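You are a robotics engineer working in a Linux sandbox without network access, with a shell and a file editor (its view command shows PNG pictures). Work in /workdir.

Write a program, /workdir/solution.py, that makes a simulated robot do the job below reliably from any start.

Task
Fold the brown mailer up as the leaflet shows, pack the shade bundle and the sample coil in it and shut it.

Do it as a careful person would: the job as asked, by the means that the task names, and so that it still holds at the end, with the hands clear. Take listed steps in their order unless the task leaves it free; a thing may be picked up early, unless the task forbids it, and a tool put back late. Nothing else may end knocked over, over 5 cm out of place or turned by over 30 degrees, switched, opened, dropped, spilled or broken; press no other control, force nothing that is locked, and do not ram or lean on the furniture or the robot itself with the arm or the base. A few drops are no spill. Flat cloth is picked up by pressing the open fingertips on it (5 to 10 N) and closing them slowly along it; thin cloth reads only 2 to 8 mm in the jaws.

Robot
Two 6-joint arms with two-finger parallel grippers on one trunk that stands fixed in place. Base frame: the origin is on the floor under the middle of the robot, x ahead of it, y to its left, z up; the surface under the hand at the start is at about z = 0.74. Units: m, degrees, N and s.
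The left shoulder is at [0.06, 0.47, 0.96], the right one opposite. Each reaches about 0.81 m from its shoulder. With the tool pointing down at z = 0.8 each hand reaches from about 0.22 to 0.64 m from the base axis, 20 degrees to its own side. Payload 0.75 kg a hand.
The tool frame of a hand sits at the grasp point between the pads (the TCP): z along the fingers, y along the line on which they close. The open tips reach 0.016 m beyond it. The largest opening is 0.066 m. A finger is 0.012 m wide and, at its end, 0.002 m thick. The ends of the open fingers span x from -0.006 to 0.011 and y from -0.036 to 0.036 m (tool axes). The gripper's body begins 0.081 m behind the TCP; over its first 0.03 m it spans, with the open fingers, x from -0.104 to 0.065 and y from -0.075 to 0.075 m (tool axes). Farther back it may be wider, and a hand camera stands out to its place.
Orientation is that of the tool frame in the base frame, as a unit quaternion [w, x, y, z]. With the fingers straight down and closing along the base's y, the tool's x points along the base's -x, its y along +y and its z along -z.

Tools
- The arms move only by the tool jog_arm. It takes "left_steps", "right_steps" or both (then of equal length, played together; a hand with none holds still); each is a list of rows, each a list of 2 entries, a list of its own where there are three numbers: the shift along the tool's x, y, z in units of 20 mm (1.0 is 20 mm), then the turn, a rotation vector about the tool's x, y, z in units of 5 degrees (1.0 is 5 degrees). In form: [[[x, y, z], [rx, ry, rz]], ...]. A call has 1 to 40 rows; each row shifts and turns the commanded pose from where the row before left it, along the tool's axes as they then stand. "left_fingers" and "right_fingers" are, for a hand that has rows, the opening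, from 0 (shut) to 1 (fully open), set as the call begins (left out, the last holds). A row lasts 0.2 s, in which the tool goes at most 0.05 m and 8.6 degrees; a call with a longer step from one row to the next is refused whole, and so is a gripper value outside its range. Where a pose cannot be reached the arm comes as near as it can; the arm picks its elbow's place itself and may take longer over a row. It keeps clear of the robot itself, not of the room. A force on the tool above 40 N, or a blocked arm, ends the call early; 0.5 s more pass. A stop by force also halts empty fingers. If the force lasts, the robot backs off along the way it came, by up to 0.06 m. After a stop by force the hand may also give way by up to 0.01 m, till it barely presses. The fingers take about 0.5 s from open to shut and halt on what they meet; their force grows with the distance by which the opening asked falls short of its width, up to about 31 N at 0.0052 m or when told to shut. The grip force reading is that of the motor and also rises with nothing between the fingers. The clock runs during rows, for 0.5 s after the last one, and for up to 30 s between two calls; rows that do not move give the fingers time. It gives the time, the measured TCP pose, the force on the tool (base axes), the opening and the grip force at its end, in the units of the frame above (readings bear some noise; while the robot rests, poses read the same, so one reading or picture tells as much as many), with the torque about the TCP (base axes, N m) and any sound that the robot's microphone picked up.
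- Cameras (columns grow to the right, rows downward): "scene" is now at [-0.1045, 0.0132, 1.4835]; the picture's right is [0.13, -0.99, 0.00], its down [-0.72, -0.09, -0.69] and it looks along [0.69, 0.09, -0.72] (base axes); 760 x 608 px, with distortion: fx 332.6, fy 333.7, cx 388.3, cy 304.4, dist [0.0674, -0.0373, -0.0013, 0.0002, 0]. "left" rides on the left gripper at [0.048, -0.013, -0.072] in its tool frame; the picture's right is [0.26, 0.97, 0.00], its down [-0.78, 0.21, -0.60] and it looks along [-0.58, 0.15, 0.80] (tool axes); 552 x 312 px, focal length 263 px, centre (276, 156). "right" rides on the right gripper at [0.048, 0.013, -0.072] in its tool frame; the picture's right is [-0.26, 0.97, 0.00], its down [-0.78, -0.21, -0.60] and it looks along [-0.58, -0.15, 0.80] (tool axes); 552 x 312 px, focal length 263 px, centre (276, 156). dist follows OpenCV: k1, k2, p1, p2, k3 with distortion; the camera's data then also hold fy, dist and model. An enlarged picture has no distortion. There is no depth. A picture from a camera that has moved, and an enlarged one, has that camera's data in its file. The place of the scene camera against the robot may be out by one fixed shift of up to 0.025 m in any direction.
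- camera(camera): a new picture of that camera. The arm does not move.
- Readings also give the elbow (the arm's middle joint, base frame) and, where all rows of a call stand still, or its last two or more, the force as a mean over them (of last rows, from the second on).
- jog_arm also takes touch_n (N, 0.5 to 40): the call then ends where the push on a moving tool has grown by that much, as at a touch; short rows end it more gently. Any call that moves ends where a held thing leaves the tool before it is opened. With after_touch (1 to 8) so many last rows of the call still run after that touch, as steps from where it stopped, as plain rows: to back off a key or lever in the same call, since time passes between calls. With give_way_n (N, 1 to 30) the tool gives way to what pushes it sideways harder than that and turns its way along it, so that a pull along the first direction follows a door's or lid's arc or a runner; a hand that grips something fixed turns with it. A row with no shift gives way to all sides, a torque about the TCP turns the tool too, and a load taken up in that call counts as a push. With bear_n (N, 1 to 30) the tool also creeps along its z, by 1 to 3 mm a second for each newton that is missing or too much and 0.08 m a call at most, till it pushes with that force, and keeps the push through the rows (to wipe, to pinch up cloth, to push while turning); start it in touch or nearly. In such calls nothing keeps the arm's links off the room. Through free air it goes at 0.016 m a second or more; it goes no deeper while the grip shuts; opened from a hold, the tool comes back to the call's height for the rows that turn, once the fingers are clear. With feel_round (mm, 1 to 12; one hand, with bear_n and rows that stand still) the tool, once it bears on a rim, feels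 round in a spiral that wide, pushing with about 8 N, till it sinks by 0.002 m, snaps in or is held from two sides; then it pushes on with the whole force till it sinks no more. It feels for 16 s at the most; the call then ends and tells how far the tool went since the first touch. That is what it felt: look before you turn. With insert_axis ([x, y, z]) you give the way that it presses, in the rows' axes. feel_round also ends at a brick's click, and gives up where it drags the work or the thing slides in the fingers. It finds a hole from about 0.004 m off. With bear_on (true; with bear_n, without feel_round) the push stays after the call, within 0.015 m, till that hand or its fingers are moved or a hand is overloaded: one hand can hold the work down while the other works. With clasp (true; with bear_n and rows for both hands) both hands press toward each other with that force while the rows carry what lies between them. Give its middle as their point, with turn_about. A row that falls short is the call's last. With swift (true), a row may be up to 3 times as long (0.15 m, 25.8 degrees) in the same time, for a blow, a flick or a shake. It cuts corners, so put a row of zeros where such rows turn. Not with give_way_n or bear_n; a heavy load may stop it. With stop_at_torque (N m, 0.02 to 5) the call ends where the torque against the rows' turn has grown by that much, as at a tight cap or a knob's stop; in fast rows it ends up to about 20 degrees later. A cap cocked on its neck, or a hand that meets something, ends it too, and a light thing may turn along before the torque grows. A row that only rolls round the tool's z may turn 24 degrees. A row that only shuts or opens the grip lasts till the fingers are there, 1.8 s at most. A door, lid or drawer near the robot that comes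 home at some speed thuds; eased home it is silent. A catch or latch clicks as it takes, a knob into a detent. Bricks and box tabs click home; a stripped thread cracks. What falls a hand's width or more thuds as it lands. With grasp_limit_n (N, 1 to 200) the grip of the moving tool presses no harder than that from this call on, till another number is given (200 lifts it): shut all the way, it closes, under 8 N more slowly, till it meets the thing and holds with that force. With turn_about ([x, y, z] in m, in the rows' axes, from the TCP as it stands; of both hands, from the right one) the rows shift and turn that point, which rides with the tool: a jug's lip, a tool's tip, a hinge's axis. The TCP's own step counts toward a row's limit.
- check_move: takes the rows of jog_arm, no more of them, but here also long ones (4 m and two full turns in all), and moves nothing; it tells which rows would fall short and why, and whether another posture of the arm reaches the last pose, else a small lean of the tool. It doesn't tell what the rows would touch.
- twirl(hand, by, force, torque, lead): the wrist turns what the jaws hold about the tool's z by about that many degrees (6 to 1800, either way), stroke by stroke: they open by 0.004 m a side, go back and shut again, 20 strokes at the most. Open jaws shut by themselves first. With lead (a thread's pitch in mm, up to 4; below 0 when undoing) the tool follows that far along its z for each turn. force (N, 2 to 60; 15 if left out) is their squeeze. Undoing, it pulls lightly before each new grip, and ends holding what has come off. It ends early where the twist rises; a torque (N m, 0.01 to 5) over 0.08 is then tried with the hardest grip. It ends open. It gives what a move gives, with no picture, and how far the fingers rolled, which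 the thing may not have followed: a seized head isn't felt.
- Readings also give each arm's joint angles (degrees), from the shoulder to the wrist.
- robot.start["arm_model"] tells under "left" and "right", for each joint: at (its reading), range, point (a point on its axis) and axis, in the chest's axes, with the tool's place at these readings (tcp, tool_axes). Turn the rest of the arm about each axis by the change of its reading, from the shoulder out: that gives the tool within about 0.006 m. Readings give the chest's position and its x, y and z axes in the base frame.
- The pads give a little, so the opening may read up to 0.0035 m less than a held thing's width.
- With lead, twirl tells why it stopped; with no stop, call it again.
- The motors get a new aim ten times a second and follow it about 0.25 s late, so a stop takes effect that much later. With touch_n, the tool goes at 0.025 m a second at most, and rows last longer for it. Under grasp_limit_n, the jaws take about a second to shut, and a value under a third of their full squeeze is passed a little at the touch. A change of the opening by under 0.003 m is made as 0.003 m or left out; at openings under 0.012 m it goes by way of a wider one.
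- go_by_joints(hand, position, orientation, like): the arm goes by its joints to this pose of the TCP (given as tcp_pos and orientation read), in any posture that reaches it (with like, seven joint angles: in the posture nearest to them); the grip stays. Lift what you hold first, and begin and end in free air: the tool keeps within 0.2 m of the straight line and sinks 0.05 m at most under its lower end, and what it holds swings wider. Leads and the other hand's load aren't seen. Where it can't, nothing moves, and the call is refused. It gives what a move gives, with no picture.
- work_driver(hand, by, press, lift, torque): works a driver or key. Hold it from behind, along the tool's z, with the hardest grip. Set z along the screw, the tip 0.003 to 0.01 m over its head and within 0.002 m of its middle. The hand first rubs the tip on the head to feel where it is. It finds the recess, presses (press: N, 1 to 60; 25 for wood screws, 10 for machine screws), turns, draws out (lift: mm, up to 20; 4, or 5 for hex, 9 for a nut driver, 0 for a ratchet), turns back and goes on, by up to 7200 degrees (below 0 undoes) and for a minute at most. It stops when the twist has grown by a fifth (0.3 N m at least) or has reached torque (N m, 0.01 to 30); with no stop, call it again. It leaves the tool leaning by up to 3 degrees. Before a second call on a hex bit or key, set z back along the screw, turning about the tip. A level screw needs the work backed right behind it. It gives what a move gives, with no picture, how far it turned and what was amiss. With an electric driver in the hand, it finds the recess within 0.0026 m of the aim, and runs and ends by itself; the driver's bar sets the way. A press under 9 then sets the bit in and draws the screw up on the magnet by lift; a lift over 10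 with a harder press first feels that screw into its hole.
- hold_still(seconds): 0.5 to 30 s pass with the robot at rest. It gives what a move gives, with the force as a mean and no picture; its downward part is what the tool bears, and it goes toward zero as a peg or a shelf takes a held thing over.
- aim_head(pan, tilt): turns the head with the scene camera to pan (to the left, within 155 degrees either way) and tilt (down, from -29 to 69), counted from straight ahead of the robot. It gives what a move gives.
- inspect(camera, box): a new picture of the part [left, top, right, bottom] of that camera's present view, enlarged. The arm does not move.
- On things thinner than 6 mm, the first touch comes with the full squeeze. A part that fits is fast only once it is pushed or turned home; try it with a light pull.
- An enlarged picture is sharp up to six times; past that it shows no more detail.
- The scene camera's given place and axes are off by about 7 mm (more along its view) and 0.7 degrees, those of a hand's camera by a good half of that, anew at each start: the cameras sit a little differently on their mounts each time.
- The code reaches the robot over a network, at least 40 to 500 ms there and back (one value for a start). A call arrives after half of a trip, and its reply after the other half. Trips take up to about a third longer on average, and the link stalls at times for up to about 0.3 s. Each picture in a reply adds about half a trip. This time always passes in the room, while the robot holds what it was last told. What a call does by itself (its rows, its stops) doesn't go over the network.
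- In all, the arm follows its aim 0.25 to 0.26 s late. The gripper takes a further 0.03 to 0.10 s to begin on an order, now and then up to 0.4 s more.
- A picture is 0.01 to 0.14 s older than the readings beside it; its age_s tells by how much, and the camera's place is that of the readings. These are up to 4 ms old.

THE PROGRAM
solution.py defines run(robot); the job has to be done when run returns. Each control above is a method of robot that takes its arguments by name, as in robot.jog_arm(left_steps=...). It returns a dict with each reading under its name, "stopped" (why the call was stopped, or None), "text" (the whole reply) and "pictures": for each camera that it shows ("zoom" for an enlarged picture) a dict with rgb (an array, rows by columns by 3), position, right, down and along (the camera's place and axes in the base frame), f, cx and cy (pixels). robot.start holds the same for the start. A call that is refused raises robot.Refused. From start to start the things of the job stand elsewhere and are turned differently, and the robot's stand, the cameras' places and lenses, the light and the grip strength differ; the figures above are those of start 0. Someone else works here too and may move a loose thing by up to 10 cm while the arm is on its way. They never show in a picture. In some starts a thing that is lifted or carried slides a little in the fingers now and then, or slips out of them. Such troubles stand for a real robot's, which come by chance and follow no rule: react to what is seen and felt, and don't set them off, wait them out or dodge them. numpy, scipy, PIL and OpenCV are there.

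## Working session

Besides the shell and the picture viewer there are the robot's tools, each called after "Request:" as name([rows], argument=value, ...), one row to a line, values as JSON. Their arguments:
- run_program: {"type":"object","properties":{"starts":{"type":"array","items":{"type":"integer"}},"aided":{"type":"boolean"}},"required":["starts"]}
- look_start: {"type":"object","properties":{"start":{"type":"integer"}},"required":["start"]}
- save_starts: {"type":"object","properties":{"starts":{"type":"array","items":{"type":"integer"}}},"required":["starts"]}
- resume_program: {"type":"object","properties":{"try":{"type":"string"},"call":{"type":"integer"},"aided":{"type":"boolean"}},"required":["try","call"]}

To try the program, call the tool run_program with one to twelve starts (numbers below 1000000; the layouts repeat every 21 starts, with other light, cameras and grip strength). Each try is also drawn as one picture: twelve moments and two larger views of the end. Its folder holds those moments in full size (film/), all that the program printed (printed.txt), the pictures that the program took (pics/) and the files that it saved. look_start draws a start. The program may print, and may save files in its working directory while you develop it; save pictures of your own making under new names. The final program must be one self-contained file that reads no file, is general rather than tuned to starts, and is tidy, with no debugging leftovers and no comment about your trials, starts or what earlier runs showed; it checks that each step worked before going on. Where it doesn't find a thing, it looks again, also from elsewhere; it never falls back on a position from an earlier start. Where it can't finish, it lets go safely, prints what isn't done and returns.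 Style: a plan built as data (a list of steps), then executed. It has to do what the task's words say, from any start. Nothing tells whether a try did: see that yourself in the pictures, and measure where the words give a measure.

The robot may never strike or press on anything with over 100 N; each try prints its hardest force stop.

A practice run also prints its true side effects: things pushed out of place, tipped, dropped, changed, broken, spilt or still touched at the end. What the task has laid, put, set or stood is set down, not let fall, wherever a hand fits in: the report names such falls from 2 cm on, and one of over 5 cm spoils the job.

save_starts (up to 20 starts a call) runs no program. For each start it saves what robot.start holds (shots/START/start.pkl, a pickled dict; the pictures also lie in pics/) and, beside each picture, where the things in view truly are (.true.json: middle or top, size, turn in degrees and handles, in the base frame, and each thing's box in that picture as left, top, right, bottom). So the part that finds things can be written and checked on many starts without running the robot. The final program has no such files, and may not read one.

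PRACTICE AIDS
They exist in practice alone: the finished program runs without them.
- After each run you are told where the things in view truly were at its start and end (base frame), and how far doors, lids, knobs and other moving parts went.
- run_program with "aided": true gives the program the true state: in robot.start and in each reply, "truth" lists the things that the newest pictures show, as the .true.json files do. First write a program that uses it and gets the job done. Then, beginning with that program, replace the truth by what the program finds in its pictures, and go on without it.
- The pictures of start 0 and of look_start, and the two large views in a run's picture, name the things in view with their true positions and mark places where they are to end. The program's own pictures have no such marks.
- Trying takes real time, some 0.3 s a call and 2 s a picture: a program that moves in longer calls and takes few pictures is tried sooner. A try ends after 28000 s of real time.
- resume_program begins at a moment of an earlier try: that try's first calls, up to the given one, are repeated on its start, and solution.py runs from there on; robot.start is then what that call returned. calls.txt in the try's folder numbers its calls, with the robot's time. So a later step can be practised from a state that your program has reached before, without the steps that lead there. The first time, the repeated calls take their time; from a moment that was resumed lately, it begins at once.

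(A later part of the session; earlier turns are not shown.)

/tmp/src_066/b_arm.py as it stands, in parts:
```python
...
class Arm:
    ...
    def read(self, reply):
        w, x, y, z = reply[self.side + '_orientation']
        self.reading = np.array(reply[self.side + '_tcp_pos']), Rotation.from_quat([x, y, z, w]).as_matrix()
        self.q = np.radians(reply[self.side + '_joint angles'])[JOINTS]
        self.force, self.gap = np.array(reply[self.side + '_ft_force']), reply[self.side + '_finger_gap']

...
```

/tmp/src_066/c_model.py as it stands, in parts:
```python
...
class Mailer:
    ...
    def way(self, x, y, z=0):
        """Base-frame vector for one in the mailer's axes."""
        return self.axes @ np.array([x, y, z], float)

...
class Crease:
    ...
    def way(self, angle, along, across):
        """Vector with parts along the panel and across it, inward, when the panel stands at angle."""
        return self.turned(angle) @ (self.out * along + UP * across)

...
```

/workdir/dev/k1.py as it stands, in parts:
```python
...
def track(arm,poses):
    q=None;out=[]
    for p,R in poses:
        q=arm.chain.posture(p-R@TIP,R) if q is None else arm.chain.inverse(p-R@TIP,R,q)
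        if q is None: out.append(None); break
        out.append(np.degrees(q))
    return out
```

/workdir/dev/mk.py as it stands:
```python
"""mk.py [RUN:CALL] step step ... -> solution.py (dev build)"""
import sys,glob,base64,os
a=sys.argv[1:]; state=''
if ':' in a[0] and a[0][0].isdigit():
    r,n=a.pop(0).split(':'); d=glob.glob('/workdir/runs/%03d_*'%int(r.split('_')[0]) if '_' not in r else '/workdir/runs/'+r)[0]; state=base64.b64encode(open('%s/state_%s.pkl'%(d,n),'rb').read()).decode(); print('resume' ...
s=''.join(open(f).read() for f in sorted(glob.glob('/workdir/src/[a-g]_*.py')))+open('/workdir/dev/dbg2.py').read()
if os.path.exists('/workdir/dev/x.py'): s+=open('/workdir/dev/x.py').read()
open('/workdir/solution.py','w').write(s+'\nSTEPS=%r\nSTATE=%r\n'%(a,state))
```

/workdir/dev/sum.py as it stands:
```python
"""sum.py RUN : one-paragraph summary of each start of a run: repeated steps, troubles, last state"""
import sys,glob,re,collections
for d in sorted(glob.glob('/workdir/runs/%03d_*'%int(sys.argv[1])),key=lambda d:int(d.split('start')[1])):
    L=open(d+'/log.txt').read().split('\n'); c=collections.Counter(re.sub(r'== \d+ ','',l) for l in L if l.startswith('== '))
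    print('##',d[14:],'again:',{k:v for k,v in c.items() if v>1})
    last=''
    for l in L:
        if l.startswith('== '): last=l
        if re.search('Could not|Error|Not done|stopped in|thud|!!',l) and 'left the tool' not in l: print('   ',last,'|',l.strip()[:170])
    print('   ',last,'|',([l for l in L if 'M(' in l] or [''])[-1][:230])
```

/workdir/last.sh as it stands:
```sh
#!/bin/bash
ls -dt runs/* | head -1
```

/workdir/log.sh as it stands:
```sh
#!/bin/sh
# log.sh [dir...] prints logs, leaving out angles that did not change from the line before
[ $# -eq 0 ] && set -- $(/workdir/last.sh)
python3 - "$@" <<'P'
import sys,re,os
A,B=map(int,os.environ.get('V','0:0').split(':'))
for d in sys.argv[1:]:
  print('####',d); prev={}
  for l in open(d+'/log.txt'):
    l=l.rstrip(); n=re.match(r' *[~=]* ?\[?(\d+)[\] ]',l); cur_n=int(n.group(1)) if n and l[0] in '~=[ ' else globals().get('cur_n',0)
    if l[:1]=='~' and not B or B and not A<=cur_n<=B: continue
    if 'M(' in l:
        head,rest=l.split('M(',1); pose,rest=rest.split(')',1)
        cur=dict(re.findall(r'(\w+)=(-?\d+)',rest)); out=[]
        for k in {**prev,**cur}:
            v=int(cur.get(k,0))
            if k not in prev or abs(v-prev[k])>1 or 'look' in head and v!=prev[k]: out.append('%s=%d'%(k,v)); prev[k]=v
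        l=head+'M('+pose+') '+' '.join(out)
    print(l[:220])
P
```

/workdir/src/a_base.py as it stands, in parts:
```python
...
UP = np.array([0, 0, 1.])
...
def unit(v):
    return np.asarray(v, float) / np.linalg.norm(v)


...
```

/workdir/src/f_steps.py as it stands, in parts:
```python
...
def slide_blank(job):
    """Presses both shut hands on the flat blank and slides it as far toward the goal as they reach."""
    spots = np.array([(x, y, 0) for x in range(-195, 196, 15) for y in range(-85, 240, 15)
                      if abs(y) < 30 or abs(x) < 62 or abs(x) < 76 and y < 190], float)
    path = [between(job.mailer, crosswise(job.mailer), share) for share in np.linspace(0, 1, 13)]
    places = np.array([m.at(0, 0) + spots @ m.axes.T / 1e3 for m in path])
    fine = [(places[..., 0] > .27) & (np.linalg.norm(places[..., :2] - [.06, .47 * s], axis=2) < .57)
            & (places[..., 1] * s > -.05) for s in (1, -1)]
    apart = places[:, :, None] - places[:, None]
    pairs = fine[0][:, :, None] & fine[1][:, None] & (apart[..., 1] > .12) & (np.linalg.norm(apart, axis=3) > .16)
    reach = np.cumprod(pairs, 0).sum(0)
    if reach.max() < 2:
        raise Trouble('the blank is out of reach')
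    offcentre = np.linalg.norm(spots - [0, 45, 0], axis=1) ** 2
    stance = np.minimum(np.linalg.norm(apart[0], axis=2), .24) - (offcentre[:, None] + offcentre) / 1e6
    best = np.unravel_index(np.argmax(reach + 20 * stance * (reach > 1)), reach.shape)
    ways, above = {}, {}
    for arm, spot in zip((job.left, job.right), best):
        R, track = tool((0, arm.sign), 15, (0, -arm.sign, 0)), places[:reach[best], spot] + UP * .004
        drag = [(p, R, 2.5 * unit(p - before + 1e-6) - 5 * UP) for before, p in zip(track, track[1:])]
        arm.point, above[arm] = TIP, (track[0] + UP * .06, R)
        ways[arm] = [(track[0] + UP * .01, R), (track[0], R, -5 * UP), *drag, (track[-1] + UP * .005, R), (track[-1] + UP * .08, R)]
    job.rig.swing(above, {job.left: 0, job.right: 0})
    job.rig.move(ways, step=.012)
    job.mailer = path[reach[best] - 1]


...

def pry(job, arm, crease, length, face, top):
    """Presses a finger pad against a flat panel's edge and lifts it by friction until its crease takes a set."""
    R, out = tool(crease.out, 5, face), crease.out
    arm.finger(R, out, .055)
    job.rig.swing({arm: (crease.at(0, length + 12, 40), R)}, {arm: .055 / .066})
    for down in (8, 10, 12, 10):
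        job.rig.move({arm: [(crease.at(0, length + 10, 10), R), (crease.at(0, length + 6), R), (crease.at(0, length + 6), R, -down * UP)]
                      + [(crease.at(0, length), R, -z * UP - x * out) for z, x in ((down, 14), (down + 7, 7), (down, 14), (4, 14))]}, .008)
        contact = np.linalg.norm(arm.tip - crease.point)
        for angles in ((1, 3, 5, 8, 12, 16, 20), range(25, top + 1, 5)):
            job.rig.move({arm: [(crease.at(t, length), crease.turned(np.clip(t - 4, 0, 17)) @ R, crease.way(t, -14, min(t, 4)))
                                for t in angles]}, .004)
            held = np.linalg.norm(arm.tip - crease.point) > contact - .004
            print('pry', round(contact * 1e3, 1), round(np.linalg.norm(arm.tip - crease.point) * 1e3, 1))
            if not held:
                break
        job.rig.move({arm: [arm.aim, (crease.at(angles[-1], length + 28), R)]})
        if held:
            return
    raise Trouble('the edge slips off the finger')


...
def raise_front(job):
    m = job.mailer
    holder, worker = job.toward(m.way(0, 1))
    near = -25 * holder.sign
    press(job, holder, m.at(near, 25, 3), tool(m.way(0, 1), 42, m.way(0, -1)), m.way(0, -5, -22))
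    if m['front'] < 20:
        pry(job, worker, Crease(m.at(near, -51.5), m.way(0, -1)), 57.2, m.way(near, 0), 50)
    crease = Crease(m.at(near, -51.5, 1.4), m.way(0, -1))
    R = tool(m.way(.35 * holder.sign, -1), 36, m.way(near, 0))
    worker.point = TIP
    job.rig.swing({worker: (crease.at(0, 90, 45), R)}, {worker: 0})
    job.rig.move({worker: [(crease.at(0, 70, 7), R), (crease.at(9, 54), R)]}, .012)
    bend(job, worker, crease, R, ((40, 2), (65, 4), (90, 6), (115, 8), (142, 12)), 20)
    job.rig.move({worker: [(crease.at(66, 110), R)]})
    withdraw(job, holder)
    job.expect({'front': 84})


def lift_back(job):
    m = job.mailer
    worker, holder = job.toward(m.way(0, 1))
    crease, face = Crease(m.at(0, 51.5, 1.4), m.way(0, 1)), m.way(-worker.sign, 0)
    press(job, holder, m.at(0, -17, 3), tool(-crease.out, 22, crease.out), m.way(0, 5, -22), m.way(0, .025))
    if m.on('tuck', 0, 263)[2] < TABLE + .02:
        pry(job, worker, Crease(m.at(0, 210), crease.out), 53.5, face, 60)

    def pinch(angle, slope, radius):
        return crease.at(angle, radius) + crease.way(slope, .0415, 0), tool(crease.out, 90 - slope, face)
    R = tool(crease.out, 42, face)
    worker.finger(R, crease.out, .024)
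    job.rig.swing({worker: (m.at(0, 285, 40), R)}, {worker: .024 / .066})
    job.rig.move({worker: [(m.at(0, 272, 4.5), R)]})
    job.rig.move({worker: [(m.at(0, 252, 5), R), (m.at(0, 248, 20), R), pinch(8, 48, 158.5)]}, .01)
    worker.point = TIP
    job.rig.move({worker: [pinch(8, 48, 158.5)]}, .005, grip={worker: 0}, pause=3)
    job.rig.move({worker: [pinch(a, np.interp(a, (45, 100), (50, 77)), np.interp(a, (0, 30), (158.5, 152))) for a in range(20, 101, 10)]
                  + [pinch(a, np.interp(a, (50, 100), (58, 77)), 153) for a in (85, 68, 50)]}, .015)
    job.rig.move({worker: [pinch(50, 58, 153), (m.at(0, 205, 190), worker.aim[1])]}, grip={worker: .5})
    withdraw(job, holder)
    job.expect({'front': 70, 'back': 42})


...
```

Request:
run_program(starts=[9,10,11,12], aided=true)

```text
start 9: the program ran to its end; ended at 448 s after 159 calls; force stops 0; side effects: none; picture: runs/076_start9/film.png
truly, at the start (base frame, m): brown mailer middle [0.375, -0.029, 0.741], turned -38.0 degrees; shade bundle middle [0.354, -0.317, 0.748], turned -120.0 degrees; brown mailer inside top [0.378, -0.026, 0.743], turned -38.0 degrees; sample coil middle [0.368, 0.335, 0.749], turned -146.0 degrees; brown mailer right front ear middle [0.415, -0.161, 0.741], turned to -0.0 degrees (shut 90.0, open 0.0); brown mailer front wall middle [0.326, -0.092, 0.741], turned to 0.0 degrees (shut 90.0, open 0.0); brown mailer left back ear middle [0.335, 0.103, 0.741], turned to 0.0 degrees (shut 90.0, open 0.0); brown mailer right outer wall middle [0.472, -0.104, 0.741], turned to -0.0 degrees (shut 90.0, open 0.0); brown mailer left lid wing middle [0.392, 0.162, 0.741], turned to 0.0 degrees (shut 90.0, open 0.0); brown mailer right wall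 top middle [0.498, -0.124, 0.741], turned to -0.0 degrees (shut 90.0, open 0.0); brown mailer left wall top middle [0.252, 0.067, 0.741], turned to -0.0 degrees (shut 90.0, open 0.0); brown mailer left outer wall middle [0.278, 0.047, 0.741], turned to -0.0 degrees (shut 90.0, open 0.0); brown mailer left inner wall middle [0.227, 0.087, 0.741], turned to -0.0 degrees (shut 90.0, open 0.0); brown mailer right inner wall middle [0.523, -0.144, 0.741], turned to -0.0 degrees (shut 90.0, open 0.0); brown mailer back wall middle [0.425, 0.035, 0.741], turned to -0.0 degrees (shut 90.0, open 0.0); brown mailer lid middle [0.474, 0.098, 0.741], turned to -0.0 degrees (shut 90.0, open 0.0)
truly, at the end (base frame, m): brown mailer middle [0.348, -0.056, 0.742], turned -6.0 degrees; shade bundle middle [0.529, -0.317, 0.748], turned -120.0 degrees; brown mailer inside top [0.349, -0.052, 0.743], turned -6.0 degrees; sample coil middle [0.502, 0.335, 0.749], turned -146.0 degrees; brown mailer tuck flap middle [0.374, 0.179, 0.742], turned to 1.2 degrees (shut 90.0, open 0.0); brown mailer front wall middle [0.341, -0.118, 0.769], turned to 68.7 degrees (shut 90.0, open 0.0); brown mailer right front ear middle [0.453, -0.131, 0.767], turned to -3.6 degrees (shut 90.0, open 0.0); brown mailer left front ear middle [0.23, -0.106, 0.767], turned to -3.6 degrees (shut 90.0, open 0.0); brown mailer left lid wing middle [0.263, 0.115, 0.742], turned to 0.1 degrees (shut 90.0, open 0.0); brown mailer lid middle [0.366, 0.104, 0.742], turned to -0.1 degrees (shut 90.0, open 0.0); brown mailer right lid wing middle [0.469, 0.092, 0.742], turned to 0.1 degrees (shut 90.0, open 0.0); brown mailer right outer wall middle [0.471, -0.07, 0.742], turned to 0.0 degrees (shut 90.0, open 0.0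); brown mailer left outer wall middle [0.226, -0.042, 0.742], turned to 0.1 degrees (shut 90.0, open 0.0); brown mailer left back ear middle [0.245, 0.036, 0.742], turned to 0.1 degrees (shut 90.0, open 0.0); brown mailer right wall top middle [0.503, -0.073, 0.742], turned to -0.0 degrees (shut 90.0, open 0.0); brown mailer back wall middle [0.357, 0.025, 0.742], turned to 0.1 degrees (shut 90.0, open 0.0)
truly, parts that move: brown mailer right front ear turns from 90 (shut) to 0 (open) degrees: -0 at the start, -16 to -0 on the way, -3.6 at the end; brown mailer front wall turns from 90 (shut) to 0 (open) degrees: 0 at the start, 0 to 142.2 on the way, 68.7 at the end; brown mailer left back ear turns from 90 (shut) to 0 (open) degrees: 0 at the start, 0 to 0.1 on the way, 0.1 at the end; brown mailer right outer wall turns from 90 (shut) to 0 (open) degrees: -0 at the start, -0 to -0 on the way, 0 at the end; brown mailer left lid wing turns from 90 (shut) to 0 (open) degrees: 0 at the start, 0 to 0.1 on the way, 0.1 at the end; brown mailer right wall top turns from 90 (shut) to 0 (open) degrees: -0 at the start, -0 to -0 on the way, -0 at the end; brown mailer left wall top turns from 90 (shut) to 0 (open) degrees: -0 at the start, -0 to -0 on the way, -0 at the end; brown mailer left outer wall turns from 90 (shut) to 0 (open) degrees: -0 at the start, -0 to 0.2 on the way, 0.1 at the end

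start 10: the program ran to its end; ended at 235 s after 99 calls; force stops 0; side effects: none; picture: runs/076_start10/film.png
truly, at the start (base frame, m): brown mailer middle [0.341, -0.02, 0.741], turned -39.0 degrees; shade bundle middle [0.369, -0.254, 0.748], turned -65.0 degrees; brown mailer inside top [0.344, -0.017, 0.743], turned -39.0 degrees; sample coil middle [0.433, 0.377, 0.749], turned 45.0 degrees; brown mailer left lid wing middle [0.363, 0.17, 0.741], turned to 0.0 degrees (shut 90.0, open 0.0); brown mailer right front ear middle [0.378, -0.153, 0.741], turned to -0.0 degrees (shut 90.0, open 0.0); brown mailer right outer wall middle [0.437, -0.098, 0.741], turned to -0.0 degrees (shut 90.0, open 0.0); brown mailer right wall top middle [0.462, -0.119, 0.741], turned to -0.0 degrees (shut 90.0, open 0.0); brown mailer left back ear middle [0.305, 0.113, 0.741], turned to 0.0 degrees (shut 90.0, open 0.0); brown mailer right inner wall middle [0.487, -0.139, 0.741], turned to -0.0 degrees (shut 90.0, open 0.0); brown mailer lid middle [0.443, 0.104, 0.741], turned to -0.0 degrees (shut 90.0, open 0.0); brown mailer tuck flap middle [0.491, 0.163, 0.741], turned to -0.0 degrees (shut 90.0, open 0.0); brown mailer front wall middle [0.29, -0.083, 0.741], turned to 0.0 degrees (shut 90.0, open 0.0); brown mailer back wall middle [0.393, 0.043, 0.741], turned to -0.0 degrees (shut 90.0, open 0.0); brown mailer right back ear middle [0.479, -0.03, 0.741], turned to 0.0 degrees (shut 90.0, open 0.0); brown mailer left outer wall middle [0.246, 0.058, 0.741], turned to -0.0 degrees (shut 90.0, open 0.0)
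truly, at the end (base frame, m): brown mailer middle [0.318, -0.049, 0.742], turned -9.0 degrees; shade bundle middle [0.531, -0.298, 0.748], turned -65.0 degrees; brown mailer inside top [0.319, -0.045, 0.743], turned -9.0 degrees; sample coil middle [0.503, 0.379, 0.749], turned 45.0 degrees; brown mailer tuck flap middle [0.353, 0.184, 0.742], turned to 0.1 degrees (shut 90.0, open 0.0); brown mailer front wall middle [0.306, -0.129, 0.742], turned to -0.0 degrees (shut 90.0, open 0.0); brown mailer right front ear middle [0.418, -0.145, 0.742], turned to 0.1 degrees (shut 90.0, open 0.0); brown mailer lid middle [0.342, 0.109, 0.741], turned to 0.0 degrees (shut 90.0, open 0.0); brown mailer left lid wing middle [0.24, 0.125, 0.742], turned to 0.1 degrees (shut 90.0, open 0.0); brown mailer left front ear middle [0.195, -0.111, 0.742], turned to 0.1 degrees (shut 90.0, open 0.0); brown mailer right lid wing middle [0.445, 0.094, 0.742], turned to 0.2 degrees (shut 90.0, open 0.0); brown mailer right outer wall middle [0.44, -0.068, 0.742], turned to 0.0 degrees (shut 90.0, open 0.0); brown mailer right wall top middle [0.472, -0.073, 0.742], turned to 0.0 degrees (shut 90.0, open 0.0); brown mailer back wall middle [0.33, 0.031, 0.741], turned to -0.0 degrees (shut 90.0, open 0.0); brown mailer right inner wall middle [0.504, -0.077, 0.742], turned to 0.0 degrees (shut 90.0, open 0.0); brown mailer left back ear middle [0.219, 0.046, 0.742], turned to 0.1 degrees (shut 90.0, open 0.0)
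truly, parts that move: brown mailer left lid wing turns from 90 (shut) to 0 (open) degrees: 0 at the start, 0 to 0.1 on the way, 0.1 at the end; brown mailer right front ear turns from 90 (shut) to 0 (open) degrees: -0 at the start, -0 to 0.1 on the way, 0.1 at the end; brown mailer right outer wall turns from 90 (shut) to 0 (open) degrees: -0 at the start, -0 to -0 on the way, 0 at the end; brown mailer right wall top turns from 90 (shut) to 0 (open) degrees: -0 at the start, -0 to -0 on the way, 0 at the end; brown mailer left back ear turns from 90 (shut) to 0 (open) degrees: 0 at the start, 0 to 0.1 on the way, 0.1 at the end; brown mailer right inner wall turns from 90 (shut) to 0 (open) degrees: -0 at the start, -0 to -0 on the way, 0 at the end; brown mailer lid turns from 90 (shut) to 0 (open) degrees: -0 at the start, -0 to -0 on the way, 0 at the end; brown mailer tuck flap turns from 90 (shut) to 0 (open) degrees: -0 at the start, -0 to 0.1 on the way, 0.1 at the end

start 11: the program ran to its end; ended at 426 s after 147 calls; force stops 0; side effects: none; picture: runs/076_start11/film.png
truly, at the start (base frame, m): brown mailer middle [0.485, 0.015, 0.741], turned 73.0 degrees; shade bundle middle [0.377, -0.266, 0.748], turned 27.0 degrees; brown mailer inside top [0.481, 0.016, 0.743], turned 73.0 degrees; sample coil middle [0.35, 0.295, 0.749], turned -9.0 degrees; brown mailer right lid wing middle [0.361, 0.16, 0.741], turned to 0.0 degrees (shut 90.0, open 0.0); brown mailer right back ear middle [0.441, 0.145, 0.741], turned to 0.0 degrees (shut 90.0, open 0.0); brown mailer right wall top middle [0.53, 0.164, 0.741], turned to -0.0 degrees (shut 90.0, open 0.0); brown mailer right inner wall middle [0.539, 0.195, 0.741], turned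 to -0.0 degrees (shut 90.0, open 0.0); brown mailer right outer wall middle [0.52, 0.133, 0.741], turned to -0.0 degrees (shut 90.0, open 0.0); brown mailer lid middle [0.331, 0.061, 0.741], turned to -0.0 degrees (shut 90.0, open 0.0); brown mailer back wall middle [0.407, 0.038, 0.741], turned to -0.0 degrees (shut 90.0, open 0.0); brown mailer left back ear middle [0.377, -0.07, 0.741], turned to 0.0 degrees (shut 90.0, open 0.0); brown mailer left lid wing middle [0.302, -0.039, 0.741], turned to 0.0 degrees (shut 90.0, open 0.0); brown mailer tuck flap middle [0.259, 0.082, 0.741], turned to -0.0 degrees (shut 90.0, open 0.0); brown mailer left wall top middle [0.441, -0.134, 0.741], turned to -0.0 degrees (shut 90.0, open 0.0); brown mailer left inner wall middle [0.432, -0.165, 0.741], turned to -0.0 degrees (shut 90.0, open 0.0)
truly, at the end (base frame, m): brown mailer middle [0.362, -0.054, 0.741], turned 2.0 degrees; shade bundle middle [0.531, -0.298, 0.748], turned 27.0 degrees; brown mailer inside top [0.362, -0.05, 0.743], turned 2.0 degrees; sample coil middle [0.5, 0.3, 0.749], turned -9.0 degrees; brown mailer tuck flap middle [0.356, 0.182, 0.742], turned to 0.7 degrees (shut 90.0, open 0.0); brown mailer front wall middle [0.364, -0.115, 0.769], turned to 70.5 degrees (shut 90.0, open 0.0); brown mailer left front ear middle [0.252, -0.121, 0.767], turned to -8.0 degrees (shut 90.0, open 0.0); brown mailer lid middle [0.358, 0.107, 0.742], turned to -0.5 degrees (shut 90.0, open 0.0); brown mailer left lid wing middle [0.255, 0.104, 0.742], turned to 0.1 degrees (shut 90.0, open 0.0); brown mailer right front ear middle [0.476, -0.115, 0.767], turned to -8.0 degrees (shut 90.0, open 0.0); brown mailer right lid wing middle [0.461, 0.11, 0.742],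 turned to 0.0 degrees (shut 90.0, open 0.0); brown mailer left outer wall middle [0.239, -0.057, 0.742], turned to 0.1 degrees (shut 90.0, open 0.0); brown mailer back wall middle [0.36, 0.027, 0.742], turned to 0.3 degrees (shut 90.0, open 0.0); brown mailer left back ear middle [0.248, 0.023, 0.742], turned to 0.1 degrees (shut 90.0, open 0.0); brown mailer right outer wall middle [0.485, -0.051, 0.742], turned to 0.2 degrees (shut 90.0, open 0.0); brown mailer right back ear middle [0.473, 0.029, 0.742], turned to 0.1 degrees (shut 90.0, open 0.0)
truly, parts that move: brown mailer right lid wing turns from 90 (shut) to 0 (open) degrees: 0 at the start, 0 to 0.1 on the way, 0 at the end; brown mailer right back ear turns from 90 (shut) to 0 (open) degrees: 0 at the start, 0 to 0.1 on the way, 0.1 at the end; brown mailer right wall top turns from 90 (shut) to 0 (open) degrees: -0 at the start, -0 to -0 on the way, -0 at the end; brown mailer right inner wall turns from 90 (shut) to 0 (open) degrees: -0 at the start, -0 to -0 on the way, -0 at the end; brown mailer right outer wall turns from 90 (shut) to 0 (open) degrees: -0 at the start, -0 to 0.2 on the way, 0.2 at the end; brown mailer lid turns from 90 (shut) to 0 (open) degrees: -0 at the start, -0.5 to 12.3 on the way, -0.5 at the end; brown mailer back wall turns from 90 (shut) to 0 (open) degrees: -0 at the start, -0 to 0.3 on the way, 0.3 at the end; brown mailer left back ear turns from 90 (shut) to 0 (open) degrees: 0 at the start, 0 to 0.1 on the way, 0.1 at the end

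start 12: the program ran to its end; ended at 348 s after 133 calls; force stops 0; side effects: none; picture: runs/076_start12/film.png
truly, at the start (base frame, m): brown mailer middle [0.401, 0.007, 0.741], turned -43.0 degrees; shade bundle middle [0.534, -0.311, 0.748], turned -62.0 degrees; brown mailer inside top [0.404, 0.01, 0.743], turned -43.0 degrees; sample coil middle [0.325, 0.315, 0.749], turned 19.0 degrees; brown mailer front wall middle [0.347, -0.052, 0.741], turned to 0.0 degrees (shut 90.0, open 0.0); brown mailer right front ear middle [0.43, -0.127, 0.741], turned to -0.0 degrees (shut 90.0, open 0.0); brown mailer left wall top middle [0.286, 0.113, 0.741], turned to -0.0 degrees (shut 90.0, open 0.0); brown mailer left inner wall middle [0.263, 0.134, 0.741], turned to -0.0 degrees (shut 90.0, open 0.0); brown mailer left outer wall middle [0.311, 0.091, 0.741], turned to -0.0 degrees (shut 90.0, open 0.0); brown mailer left front ear middle [0.265, 0.025, 0.741], turned to -0.0 degrees (shut 90.0, open 0.0); brown mailer right outer wall middle [0.492, -0.076, 0.741], turned to -0.0 degrees (shut 90.0, open 0.0); brown mailer left back ear middle [0.372, 0.142, 0.741], turned to 0.0 degrees (shut 90.0, open 0.0); brown mailer right wall top middle [0.516, -0.098, 0.741], turned to -0.0 degrees (shut 90.0, open 0.0); brown mailer right inner wall middle [0.539, -0.12, 0.741], turned to -0.0 degrees (shut 90.0, open 0.0); brown mailer back wall middle [0.456, 0.067, 0.741], turned to -0.0 degrees (shut 90.0, open 0.0); brown mailer left lid wing middle [0.434, 0.196, 0.741], turned to 0.0 degrees (shut 90.0, open 0.0)
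truly, at the end (base frame, m): brown mailer middle [0.355, -0.052, 0.741], turned -6.0 degrees; shade bundle middle [0.534, -0.311, 0.748], turned -62.0 degrees; brown mailer inside top [0.355, -0.048, 0.743], turned -6.0 degrees; sample coil middle [0.501, 0.312, 0.749], turned 19.0 degrees; brown mailer tuck flap middle [0.379, 0.183, 0.742], turned to 0.7 degrees (shut 90.0, open 0.0); brown mailer front wall middle [0.349, -0.114, 0.769], turned to 68.1 degrees (shut 90.0, open 0.0); brown mailer right front ear middle [0.46, -0.126, 0.767], turned to -3.8 degrees (shut 90.0, open 0.0); brown mailer left lid wing middle [0.269, 0.119, 0.742], turned to 0.1 degrees (shut 90.0, open 0.0); brown mailer left front ear middle [0.237, -0.103, 0.767], turned to -3.8 degrees (shut 90.0, open 0.0); brown mailer lid middle [0.372, 0.108, 0.742], turned to -0.4 degrees (shut 90.0, open 0.0); brown mailer right lid wing middle [0.475, 0.097, 0.742], turned to 0.1 degrees (shut 90.0, open 0.0); brown mailer left back ear middle [0.251, 0.039, 0.742], turned to 0.1 degrees (shut 90.0, open 0.0); brown mailer back wall middle [0.363, 0.029, 0.742], turned to 0.3 degrees (shut 90.0, open 0.0); brown mailer right outer wall middle [0.477, -0.064, 0.742], turned to 0.3 degrees (shut 90.0, open 0.0); brown mailer left outer wall middle [0.233, -0.039, 0.742], turned to 0.0 degrees (shut 90.0, open 0.0); brown mailer right wall top middle [0.51, -0.068, 0.742], turned to -0.0 degrees (shut 90.0, open 0.0)
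truly, parts that move: brown mailer front wall turns from 90 (shut) to 0 (open) degrees: 0 at the start, 0 to 142.2 on the way, 68.1 at the end; brown mailer right front ear turns from 90 (shut) to 0 (open) degrees: -0 at the start, -16.1 to -0 on the way, -3.8 at the end; brown mailer left wall top turns from 90 (shut) to 0 (open) degrees: -0 at the start, -0 to -0 on the way, -0 at the end; brown mailer left inner wall turns from 90 (shut) to 0 (open) degrees: -0 at the start, -0 to -0 on the way, -0 at the end; brown mailer left outer wall turns from 90 (shut) to 0 (open) degrees: -0 at the start, -0 to -0 on the way, 0 at the end; brown mailer left front ear turns from 90 (shut) to 0 (open) degrees: -0 at the start, -16.1 to 0.1 on the way, -3.8 at the end; brown mailer right outer wall turns from 90 (shut) to 0 (open) degrees: -0 at the start, -0 to 0.3 on the way, 0.3 at the end; brown mailer left back ear turns from 90 (shut) to 0 (open) degrees: 0 at the start, 0 to 0.1 on the way, 0.1 at the end
```

```bash
cd /workdir; python3 dev/sum.py 76
```

```text
## 076_start9 again: {'lay the blank crosswise': 7, 'lift the back wall': 3}
    == 143 lift the back wall | Not done: lift the back wall, and all that follows it.
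    == 143 lift the back wall | [159] look M(348,-56,-6.2) F=69 T=1 Lfe=-4 Rfe=-4
## 076_start10 again: {'lay the blank crosswise': 8}
    == 95 lay the blank crosswise | Not done: lay the blank crosswise, and all that follows it.
    == 95 lay the blank crosswise | [99] look M(318,-49,-9.0) 
## 076_start11 again: {'lay the blank crosswise': 4, 'lift the back wall': 3}
    == 131 lift the back wall | Not done: lift the back wall, and all that follows it.
    == 131 lift the back wall | [147] look M(362,-54,2.0) F=70 Lfe=-8 Rfe=-8
## 076_start12 again: {'lay the blank crosswise': 3, 'lift the back wall': 3}
    == 117 lift the back wall | Not done: lift the back wall, and all that follows it.
    == 117 lift the back wall | [133] look M(355,-52,-5.8) F=68 Lfe=-4 Rfe=-4
```

```bash
cd /workdir; V=99:117 ./log.sh runs/076_start12 | cut -c1-150;  V=67:91 ./log.sh runs/076_start10 | cut -c1-170
```

```text
#### runs/076_start12
~[99] r [ 0 -33 136] e[-1 0 0] F[ 0 0 -3] M(356,-47,-4.0) F=70 Lfe=-4 Rfe=-4
~[100] l [-51 374 230] e[ 1 -1 0] F[ 4 -1 1] r [ -5 -283 231] e[1 1 1] F[4 2 1] M(356,-47,-4.0) 
[101] look M(356,-47,-4.0) 
== 101 lift the back wall
~[102] r [ -1 8 104] e[-1 0 1] F[-3 -5 1] M(356,-47,-4.0) 
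~[103] r [ 1 -17 4] e[1 0 1] F[ 5 1 14] M(356,-47,-4.0) 
~[104] l [ -1 275 40] e[-1 0 0] F[-4 3 2] M(356,-47,-4.0) 
~[105] l [ -2 261 0] e[-2 -4 0] F[-1 12 -3] M(356,-48,-4.0) 
~[106] l [ -3 259 17] e[-1 -3 -1] F[-5 18 4] M(356,-49,-4.3) Lid=3 T=11
pry 49.7 50.4
~[107] l [ -1 255 40] e[ 1 15 -7] F[-6 22 4] M(356,-51,-4.6) Lid=12
pry 49.7 57.2
~[108] l [ -3 254 71] e[1 0 0] F[ 5 -4 -3] M(356,-51,-4.9) Lid=0 T=0
~[109] l [ -4 287 41] e[ 0 -2 1] F[2 0 2] M(356,-51,-4.6) 
~[110] l [ -5 275 5] e[-2 -1 1] F[-4 1 3] M(356,-51,-4.6) 
~[111] l [ -4 239 54] e[-2 0 0] F[-1 2 -4] M(356,-50,-4.6) 
~[112] l [ -5 238 56] e[-1 -1 2] F[1 0 2] M(356,-50,-4.9) 
~[113] l [ -3 174 155] e[ 0 -1 1] F[ 5 -3 -1] M(356,-50,-4.9) 
~[114] l [ -3 206 190] e[ 1 -2 0] F[ 5 -3 0] M(356,-50,-4.9) 
~[115] r [ 0 -32 136] e[-1 1 -1] F[ 0 0 -4] M(355,-50,-4.9) 
~[116] l [-57 376 231] e[ 1 -1 1] F[ 4 -1 1] r [ 0 -280 231] e[1 1 1] F[2 2 0] M(355,-50,-4.9) 
[117] look M(355,-50,-4.9) F=69
== 117 lift the back wall
#### runs/076_start10
~[67] l [-131 411 66] e[-2 0 -1] F[-1 0 -2] M(341,-20,-39.0) 
== 67 lay the blank crosswise
~[68] l [ 0 170 64] e[0 0 0] F[-6 0 0] r [ -2 -70 65] e[-2 0 1] F[ 0 -6 2] M(341,-20,-39.1) 
~[69] l [-34 161 83] e[ 0 1 -1] F[ 0 0 -4] r [ 53 -66 83] e[ 1 -1 -1] F[ 1 -1 -3] M(334,-36,-21.0) 
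~[70] l [-135 341 228] e[ 0 1 -2] F[ 3 -1 0] r [ 102 -274 229] e[ 0 2 -1] F[3 4 1] M(334,-36,-21.0) 
[71] look M(334,-36,-21.0) 
== 71 lay the blank crosswise
~[72] l [ 0 171 63] e[-1 1 -1] F[-6 2 1] r [ 0 -71 64] e[ 1 -1 0] F[-1 -5 1] M(334,-36,-20.8) 
~[73] l [-11 170 83] e[ 0 2 -1] F[-1 0 -2] r [ 40 -67 83] e[ 1 -1 -1] F[ 0 -1 -3] M(336,-42,-12.0) 
~[74] l [-85 362 230] e[-2 0 0] F[ 4 -2 0] r [ 56 -282 231] e[2 1 1] F[5 4 1] M(336,-42,-12.0) 
[75] look M(336,-42,-12.0) 
== 75 lay the blank crosswise
~[76] l [ 1 171 64] e[-1 1 0] F[-4 4 2] r [ 1 -68 66] e[1 2 2] F[-1 -3 1] M(336,-42,-11.4) 
~[77] l [ -3 174 83] e[-1 1 -1] F[-1 0 -3] r [ 39 -65 85] e[ 0 -1 1] F[ 0 0 -3] M(332,-45,-10.0) 
~[78] l [-66 370 230] e[1 1 0] F[ 4 -2 0] r [ 48 -281 231] e[1 0 1] F[3 3 1] M(332,-45,-10.0) 
[79] look M(332,-45,-10.0) 
== 79 lay the blank crosswise
~[80] l [ 0 169 66] e[-1 -1 2] F[-5 4 1] r [ 1 -70 66] e[1 0 2] F[-3 -5 1] M(332,-45,-9.9) 
~[81] l [ -2 173 84] e[-1 2 0] F[ 0 -1 -4] r [ 37 -67 84] e[ 0 -1 0] F[ 0 -1 -3] M(334,-44,-9.0) 
~[82] l [-62 370 230] e[1 1 0] F[ 4 -2 0] r [ 43 -282 231] e[2 1 1] F[4 3 0] M(334,-44,-9.0) 
[83] look M(334,-44,-9.0) 
== 83 lay the blank crosswise
~[84] l [ 0 171 64] e[-1 1 0] F[-4 3 2] r [ -1 -72 67] e[-1 -2 3] F[-3 -4 1] M(334,-44,-8.7) 
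~[85] l [ 0 174 83] e[-1 1 -1] F[ 0 1 -3] r [ 38 -65 85] e[-1 -1 1] F[ 0 0 -3] M(332,-45,-9.0) 
~[86] l [-62 371 231] e[-1 1 1] F[ 5 -1 1] r [ 43 -282 232] e[0 0 2] F[5 3 1] M(332,-45,-9.0) 
[87] look M(332,-45,-9.0) 
== 87 lay the blank crosswise
~[88] l [ -1 170 66] e[-2 0 2] F[-4 4 1] r [ -1 -72 67] e[-1 -2 3] F[-2 -4 1] M(332,-45,-8.7) 
~[89] l [ 4 175 84] e[-1 2 0] F[-1 0 -3] r [ 40 -65 86] e[-3 -1 2] F[-1 -1 -4] M(328,-45,-9.0) 
~[90] l [-56 372 230] e[1 1 0] F[ 5 -2 0] r [ 48 -281 233] e[2 0 3] F[4 3 0] M(328,-45,-9.0) 
[91] look M(328,-45,-9.0) 
== 91 lay the blank crosswise
```

```bash
cd /workdir; python3 - <<'P'
s=open('src/f_steps.py').read()
def rep(a,b):
    global s
    assert s.count(a)==1,(a,s.count(a)); s=s.replace(a,b)
rep("crease.way(t, -14, min(t, 4))","crease.way(t, -force, min(t, 4))")
rep("def pry(job, arm, crease, length, face, top):","def pry(job, arm, crease, length, face, top, force):")
rep("((down, 14), (down + 7, 7), (down, 14), (4, 14))","((down, 14), (down + 7, 7), (down, 14), (4, force))")
rep("57.2, m.way(near, 0), 50)","57.2, m.way(near, 0), 50, 15)")
rep("53.5, face, 60)","53.5, face, 35, 21)")
rep("""m.way(0, 5, -22), m.way(0, .025))
    if m.on""","""m.way(0, 9, -23), m.way(0, .025))
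    if m.on""")
rep("2.5 * unit(p - before + 1e-6) - 5 * UP","4 * unit(p - before + 1e-6) - 10 * UP")
rep("(track[0], R, -5 * UP)","(track[0], R, -10 * UP)")
open('src/f_steps.py','w').write(s)
P
python3 dev/mk.py 076_start10:83 'slide_blank!!' look 'slide_blank' look 'lift_back!'; ls runs/076_start10/pics | tail -4
```

```text
resume runs/076_start10 83
121_zoom.json
121_zoom.png
126_zoom.json
126_zoom.png
```

Request:
resume_program(try="runs/076_start10", call=83, aided=true)

```text
start 10: the program ran to its end; ended at 254 s after 35 calls; force stops 0; side effects: none; picture: runs/077_start10/film.png
truly, at the start (base frame, m): brown mailer middle [0.341, -0.02, 0.741], turned -39.0 degrees; shade bundle middle [0.369, -0.254, 0.748], turned -65.0 degrees; brown mailer inside top [0.344, -0.017, 0.743], turned -39.0 degrees; sample coil middle [0.433, 0.377, 0.749], turned 45.0 degrees; brown mailer left lid wing middle [0.363, 0.17, 0.741], turned to 0.0 degrees (shut 90.0, open 0.0); brown mailer right front ear middle [0.378, -0.153, 0.741], turned to -0.0 degrees (shut 90.0, open 0.0); brown mailer right outer wall middle [0.437, -0.098, 0.741], turned to -0.0 degrees (shut 90.0, open 0.0); brown mailer right wall top middle [0.462, -0.119, 0.741], turned to -0.0 degrees (shut 90.0, open 0.0); brown mailer left back ear middle [0.305, 0.113, 0.741], turned to 0.0 degrees (shut 90.0, open 0.0); brown mailer right inner wall middle [0.487, -0.139, 0.741], turned to -0.0 degrees (shut 90.0, open 0.0); brown mailer lid middle [0.443, 0.104, 0.741], turned to -0.0 degrees (shut 90.0, open 0.0); brown mailer tuck flap middle [0.491, 0.163, 0.741], turned to -0.0 degrees (shut 90.0, open 0.0); brown mailer front wall middle [0.29, -0.083,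 0.741], turned to 0.0 degrees (shut 90.0, open 0.0); brown mailer back wall middle [0.393, 0.043, 0.741], turned to -0.0 degrees (shut 90.0, open 0.0); brown mailer right back ear middle [0.479, -0.03, 0.741], turned to 0.0 degrees (shut 90.0, open 0.0); brown mailer left outer wall middle [0.246, 0.058, 0.741], turned to -0.0 degrees (shut 90.0, open 0.0)
truly, at the end (base frame, m): brown mailer middle [0.355, -0.047, 0.742], turned -1.0 degrees; shade bundle middle [0.531, -0.298, 0.748], turned -65.0 degrees; brown mailer inside top [0.355, -0.043, 0.743], turned -1.0 degrees; sample coil middle [0.503, 0.379, 0.749], turned 45.0 degrees; brown mailer front wall middle [0.353, -0.128, 0.742], turned to 0.2 degrees (shut 90.0, open 0.0); brown mailer right front ear middle [0.466, -0.129, 0.742], turned to 0.1 degrees (shut 90.0, open 0.0); brown mailer left front ear middle [0.241, -0.125, 0.742], turned to 0.1 degrees (shut 90.0, open 0.0); brown mailer back wall middle [0.356, 0.034, 0.742], turned to 0.0 degrees (shut 90.0, open 0.0); brown mailer right outer wall middle [0.478, -0.049, 0.742], turned to 0.1 degrees (shut 90.0, open 0.0); brown mailer left outer wall middle [0.232, -0.045, 0.742], turned to 0.0 degrees (shut 90.0, open 0.0); brown mailer tuck flap middle [0.359, 0.189, 0.742], turned to 0.2 degrees (shut 90.0, open 0.0); brown mailer lid middle [0.357, 0.113, 0.742], turned to -0.0 degrees (shut 90.0, open 0.0); brown mailer right wall top middle [0.51, -0.05, 0.742], turned to 0.0 degrees (shut 90.0, open 0.0); brown mailer left wall top middle [0.199, -0.045, 0.742], turned to -0.0 degrees (shut 90.0, open 0.0); brown mailer right back ear middle [0.468, 0.03, 0.742], turned to 0.2 degrees (shut 90.0, open 0.0); brown mailer left back ear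 middle [0.244, 0.034, 0.742], turned to 0.1 degrees (shut 90.0, open 0.0)
truly, parts that move: brown mailer left lid wing turns from 90 (shut) to 0 (open) degrees: 0 at the start, 0 to 0.1 on the way, 0.1 at the end; brown mailer right front ear turns from 90 (shut) to 0 (open) degrees: -0 at the start, -0 to 0.1 on the way, 0.1 at the end; brown mailer right outer wall turns from 90 (shut) to 0 (open) degrees: -0 at the start, -0 to 0.1 on the way, 0.1 at the end; brown mailer right wall top turns from 90 (shut) to 0 (open) degrees: -0 at the start, -0 to -0 on the way, 0 at the end; brown mailer left back ear turns from 90 (shut) to 0 (open) degrees: 0 at the start, 0 to 0.1 on the way, 0.1 at the end; brown mailer right inner wall turns from 90 (shut) to 0 (open) degrees: -0 at the start, -0 to -0 on the way, 0 at the end; brown mailer lid turns from 90 (shut) to 0 (open) degrees: -0 at the start, -0 to 5.9 on the way, -0 at the end; brown mailer tuck flap turns from 90 (shut) to 0 (open) degrees: -0 at the start, -0 to 10.7 on the way, 0.2 at the end
```

```bash
cd /workdir; ./log.sh | cut -c1-150
```

```text
#### runs/077_start10
== slide_blank
[84] l [ 0 171 64] e[-1 1 0] F[-4 3 1] r [ -2 -71 67] e[-1 -1 3] F[-1 -4 1] M(334,-44,-8.7) 
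[85] l [ 1 170 15] e[0 0 1] F[0 0 2] r [ -1 -70 18] e[-1 0 4] F[0 1 2] M(334,-44,-8.7) 
[86] l [ -2 172 3] e[-3 2 -1] F[0 1 8] r [ -3 -74 3] e[-3 -4 -1] F[ 0 -2 7] M(334,-44,-8.7) 
[87] l [ -2 173 3] e[ 2 4 -1] F[-6 1 7] r [ 1 -76 3] e[ 4 -4 -1] F[-4 -4 6] M(341,-43,-8.3) 
[88] l [ -2 173 3] e[ 2 5 -1] F[-5 2 5] r [ 1 -76 3] e[ 2 -5 -1] F[-3 -4 3] M(344,-43,-8.0) 
[89] l [ -2 173 4] e[1 5 0] F[-5 1 5] r [ 6 -77 3] e[ 4 -6 -1] F[-4 -4 3] M(345,-43,-8.0) 
[90] l [ -2 173 4] e[2 5 0] F[-5 2 6] r [ 7 -77 3] e[ 4 -5 -1] F[-5 -4 4] M(348,-42,-7.7) 
[91] l [ -2 173 4] e[1 6 0] F[-6 2 5] r [ 11 -78 3] e[ 4 -6 -1] F[-4 -2 3] M(349,-42,-7.7) 
[92] l [ -2 174 4] e[2 6 0] F[-6 3 8] r [ 12 -78 3] e[ 3 -6 -1] F[-6 -4 6] M(352,-42,-7.4) 
[93] l [ -3 173 3] e[ 1 5 -1] F[7 0 8] r [ 12 -78 3] e[ 3 -6 -1] F[-5 -3 3] M(352,-42,-6.8) 
[94] l [ -3 173 3] e[-1 4 -1] F[ 7 -2 6] r [ 14 -77 3] e[ 3 -6 -1] F[-5 -4 2] M(351,-43,-6.2) 
[95] l [ -2 172 3] e[-1 4 -1] F[ 6 -1 6] r [ 14 -78 3] e[ 3 -6 -1] F[-4 -4 5] M(351,-43,-5.0) 
[96] l [ -4 173 3] e[-1 4 -1] F[ 7 -1 5] r [ 15 -77 3] e[ 3 -6 -1] F[-5 -3 4] M(351,-44,-5.0) 
[97] l [ -2 173 3] e[-1 3 -1] F[6 1 6] r [ 17 -77 3] e[ 3 -7 -1] F[-5 -4 4] M(350,-44,-4.0) 
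[98] l [ -4 173 3] e[-2 3 -1] F[ 7 -1 6] r [ 18 -77 3] e[ 3 -6 -1] F[-4 -4 4] M(350,-44,-4.0) 
[99] l [ -2 172 9] e[0 3 0] F[-2 1 -3] r [ 16 -70 10] e[1 0 1] F[ 1 1 -4] M(350,-44,-4.0) 
[100] l [ -3 173 84] e[-1 3 0] F[ 0 0 -3] r [ 16 -72 85] e[ 1 -2 1] F[ 0 0 -3] M(350,-44,-4.0) 
   saved 100
== look
[101] look M(350,-44,-4.0) 
   saved 101
== slide_blank
   saved 103
== look
[104] look M(356,-47,-0.6) 
   saved 104
== lift_back
[105] r [ 2 7 107] e[ 2 -1 4] F[-4 -5 1] M(356,-47,-0.6) 
[106] r [ -4 -17 3] e[-5 0 0] F[ 2 -5 13] M(355,-47,-0.6) 
[107] l [ 0 277 41] e[-1 1 1] F[ 1 -2 1] M(355,-47,-0.6) 
[108] l [ -3 259 0] e[-2 -4 0] F[-1 16 -2] M(355,-47,-0.9) 
[109] l [ -2 259 17] e[-1 -4 -1] F[-5 22 3] M(355,-49,-0.9) Lid=3 T=10
pry 49.1 49.8
[110] l [ -1 257 25] e[-1 1 -6] F[ 0 18 -1] M(355,-49,-0.9) Lid=6
pry 49.1 51.6
[111] l [ 1 280 47] e[1 2 1] F[ 5 -3 -2] M(355,-49,-0.9) Lid=0 T=0
[112] l [ -1 287 41] e[0 1 1] F[ 2 -1 2] M(355,-48,-0.9) 
[113] l [ -1 275 6] e[-1 2 2] F[-2 1 3] M(355,-48,-0.9) 
[114] l [ -1 240 54] e[ 0 3 -1] F[-1 1 -4] M(355,-48,-0.9) 
[115] l [ -2 238 55] e[-1 0 1] F[ 0 -1 2] M(355,-48,-0.9) 
[116] l [ -1 174 155] e[-1 1 2] F[ 5 -3 -2] M(355,-48,-0.9) 
[117] l [ -2 205 190] e[-2 -1 0] F[ 4 -2 -2] M(355,-48,-0.9) 
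[118] r [ 0 -37 137] e[-1 -1 1] F[ 0 0 -3] M(355,-47,-0.9) 
   saved 118
```

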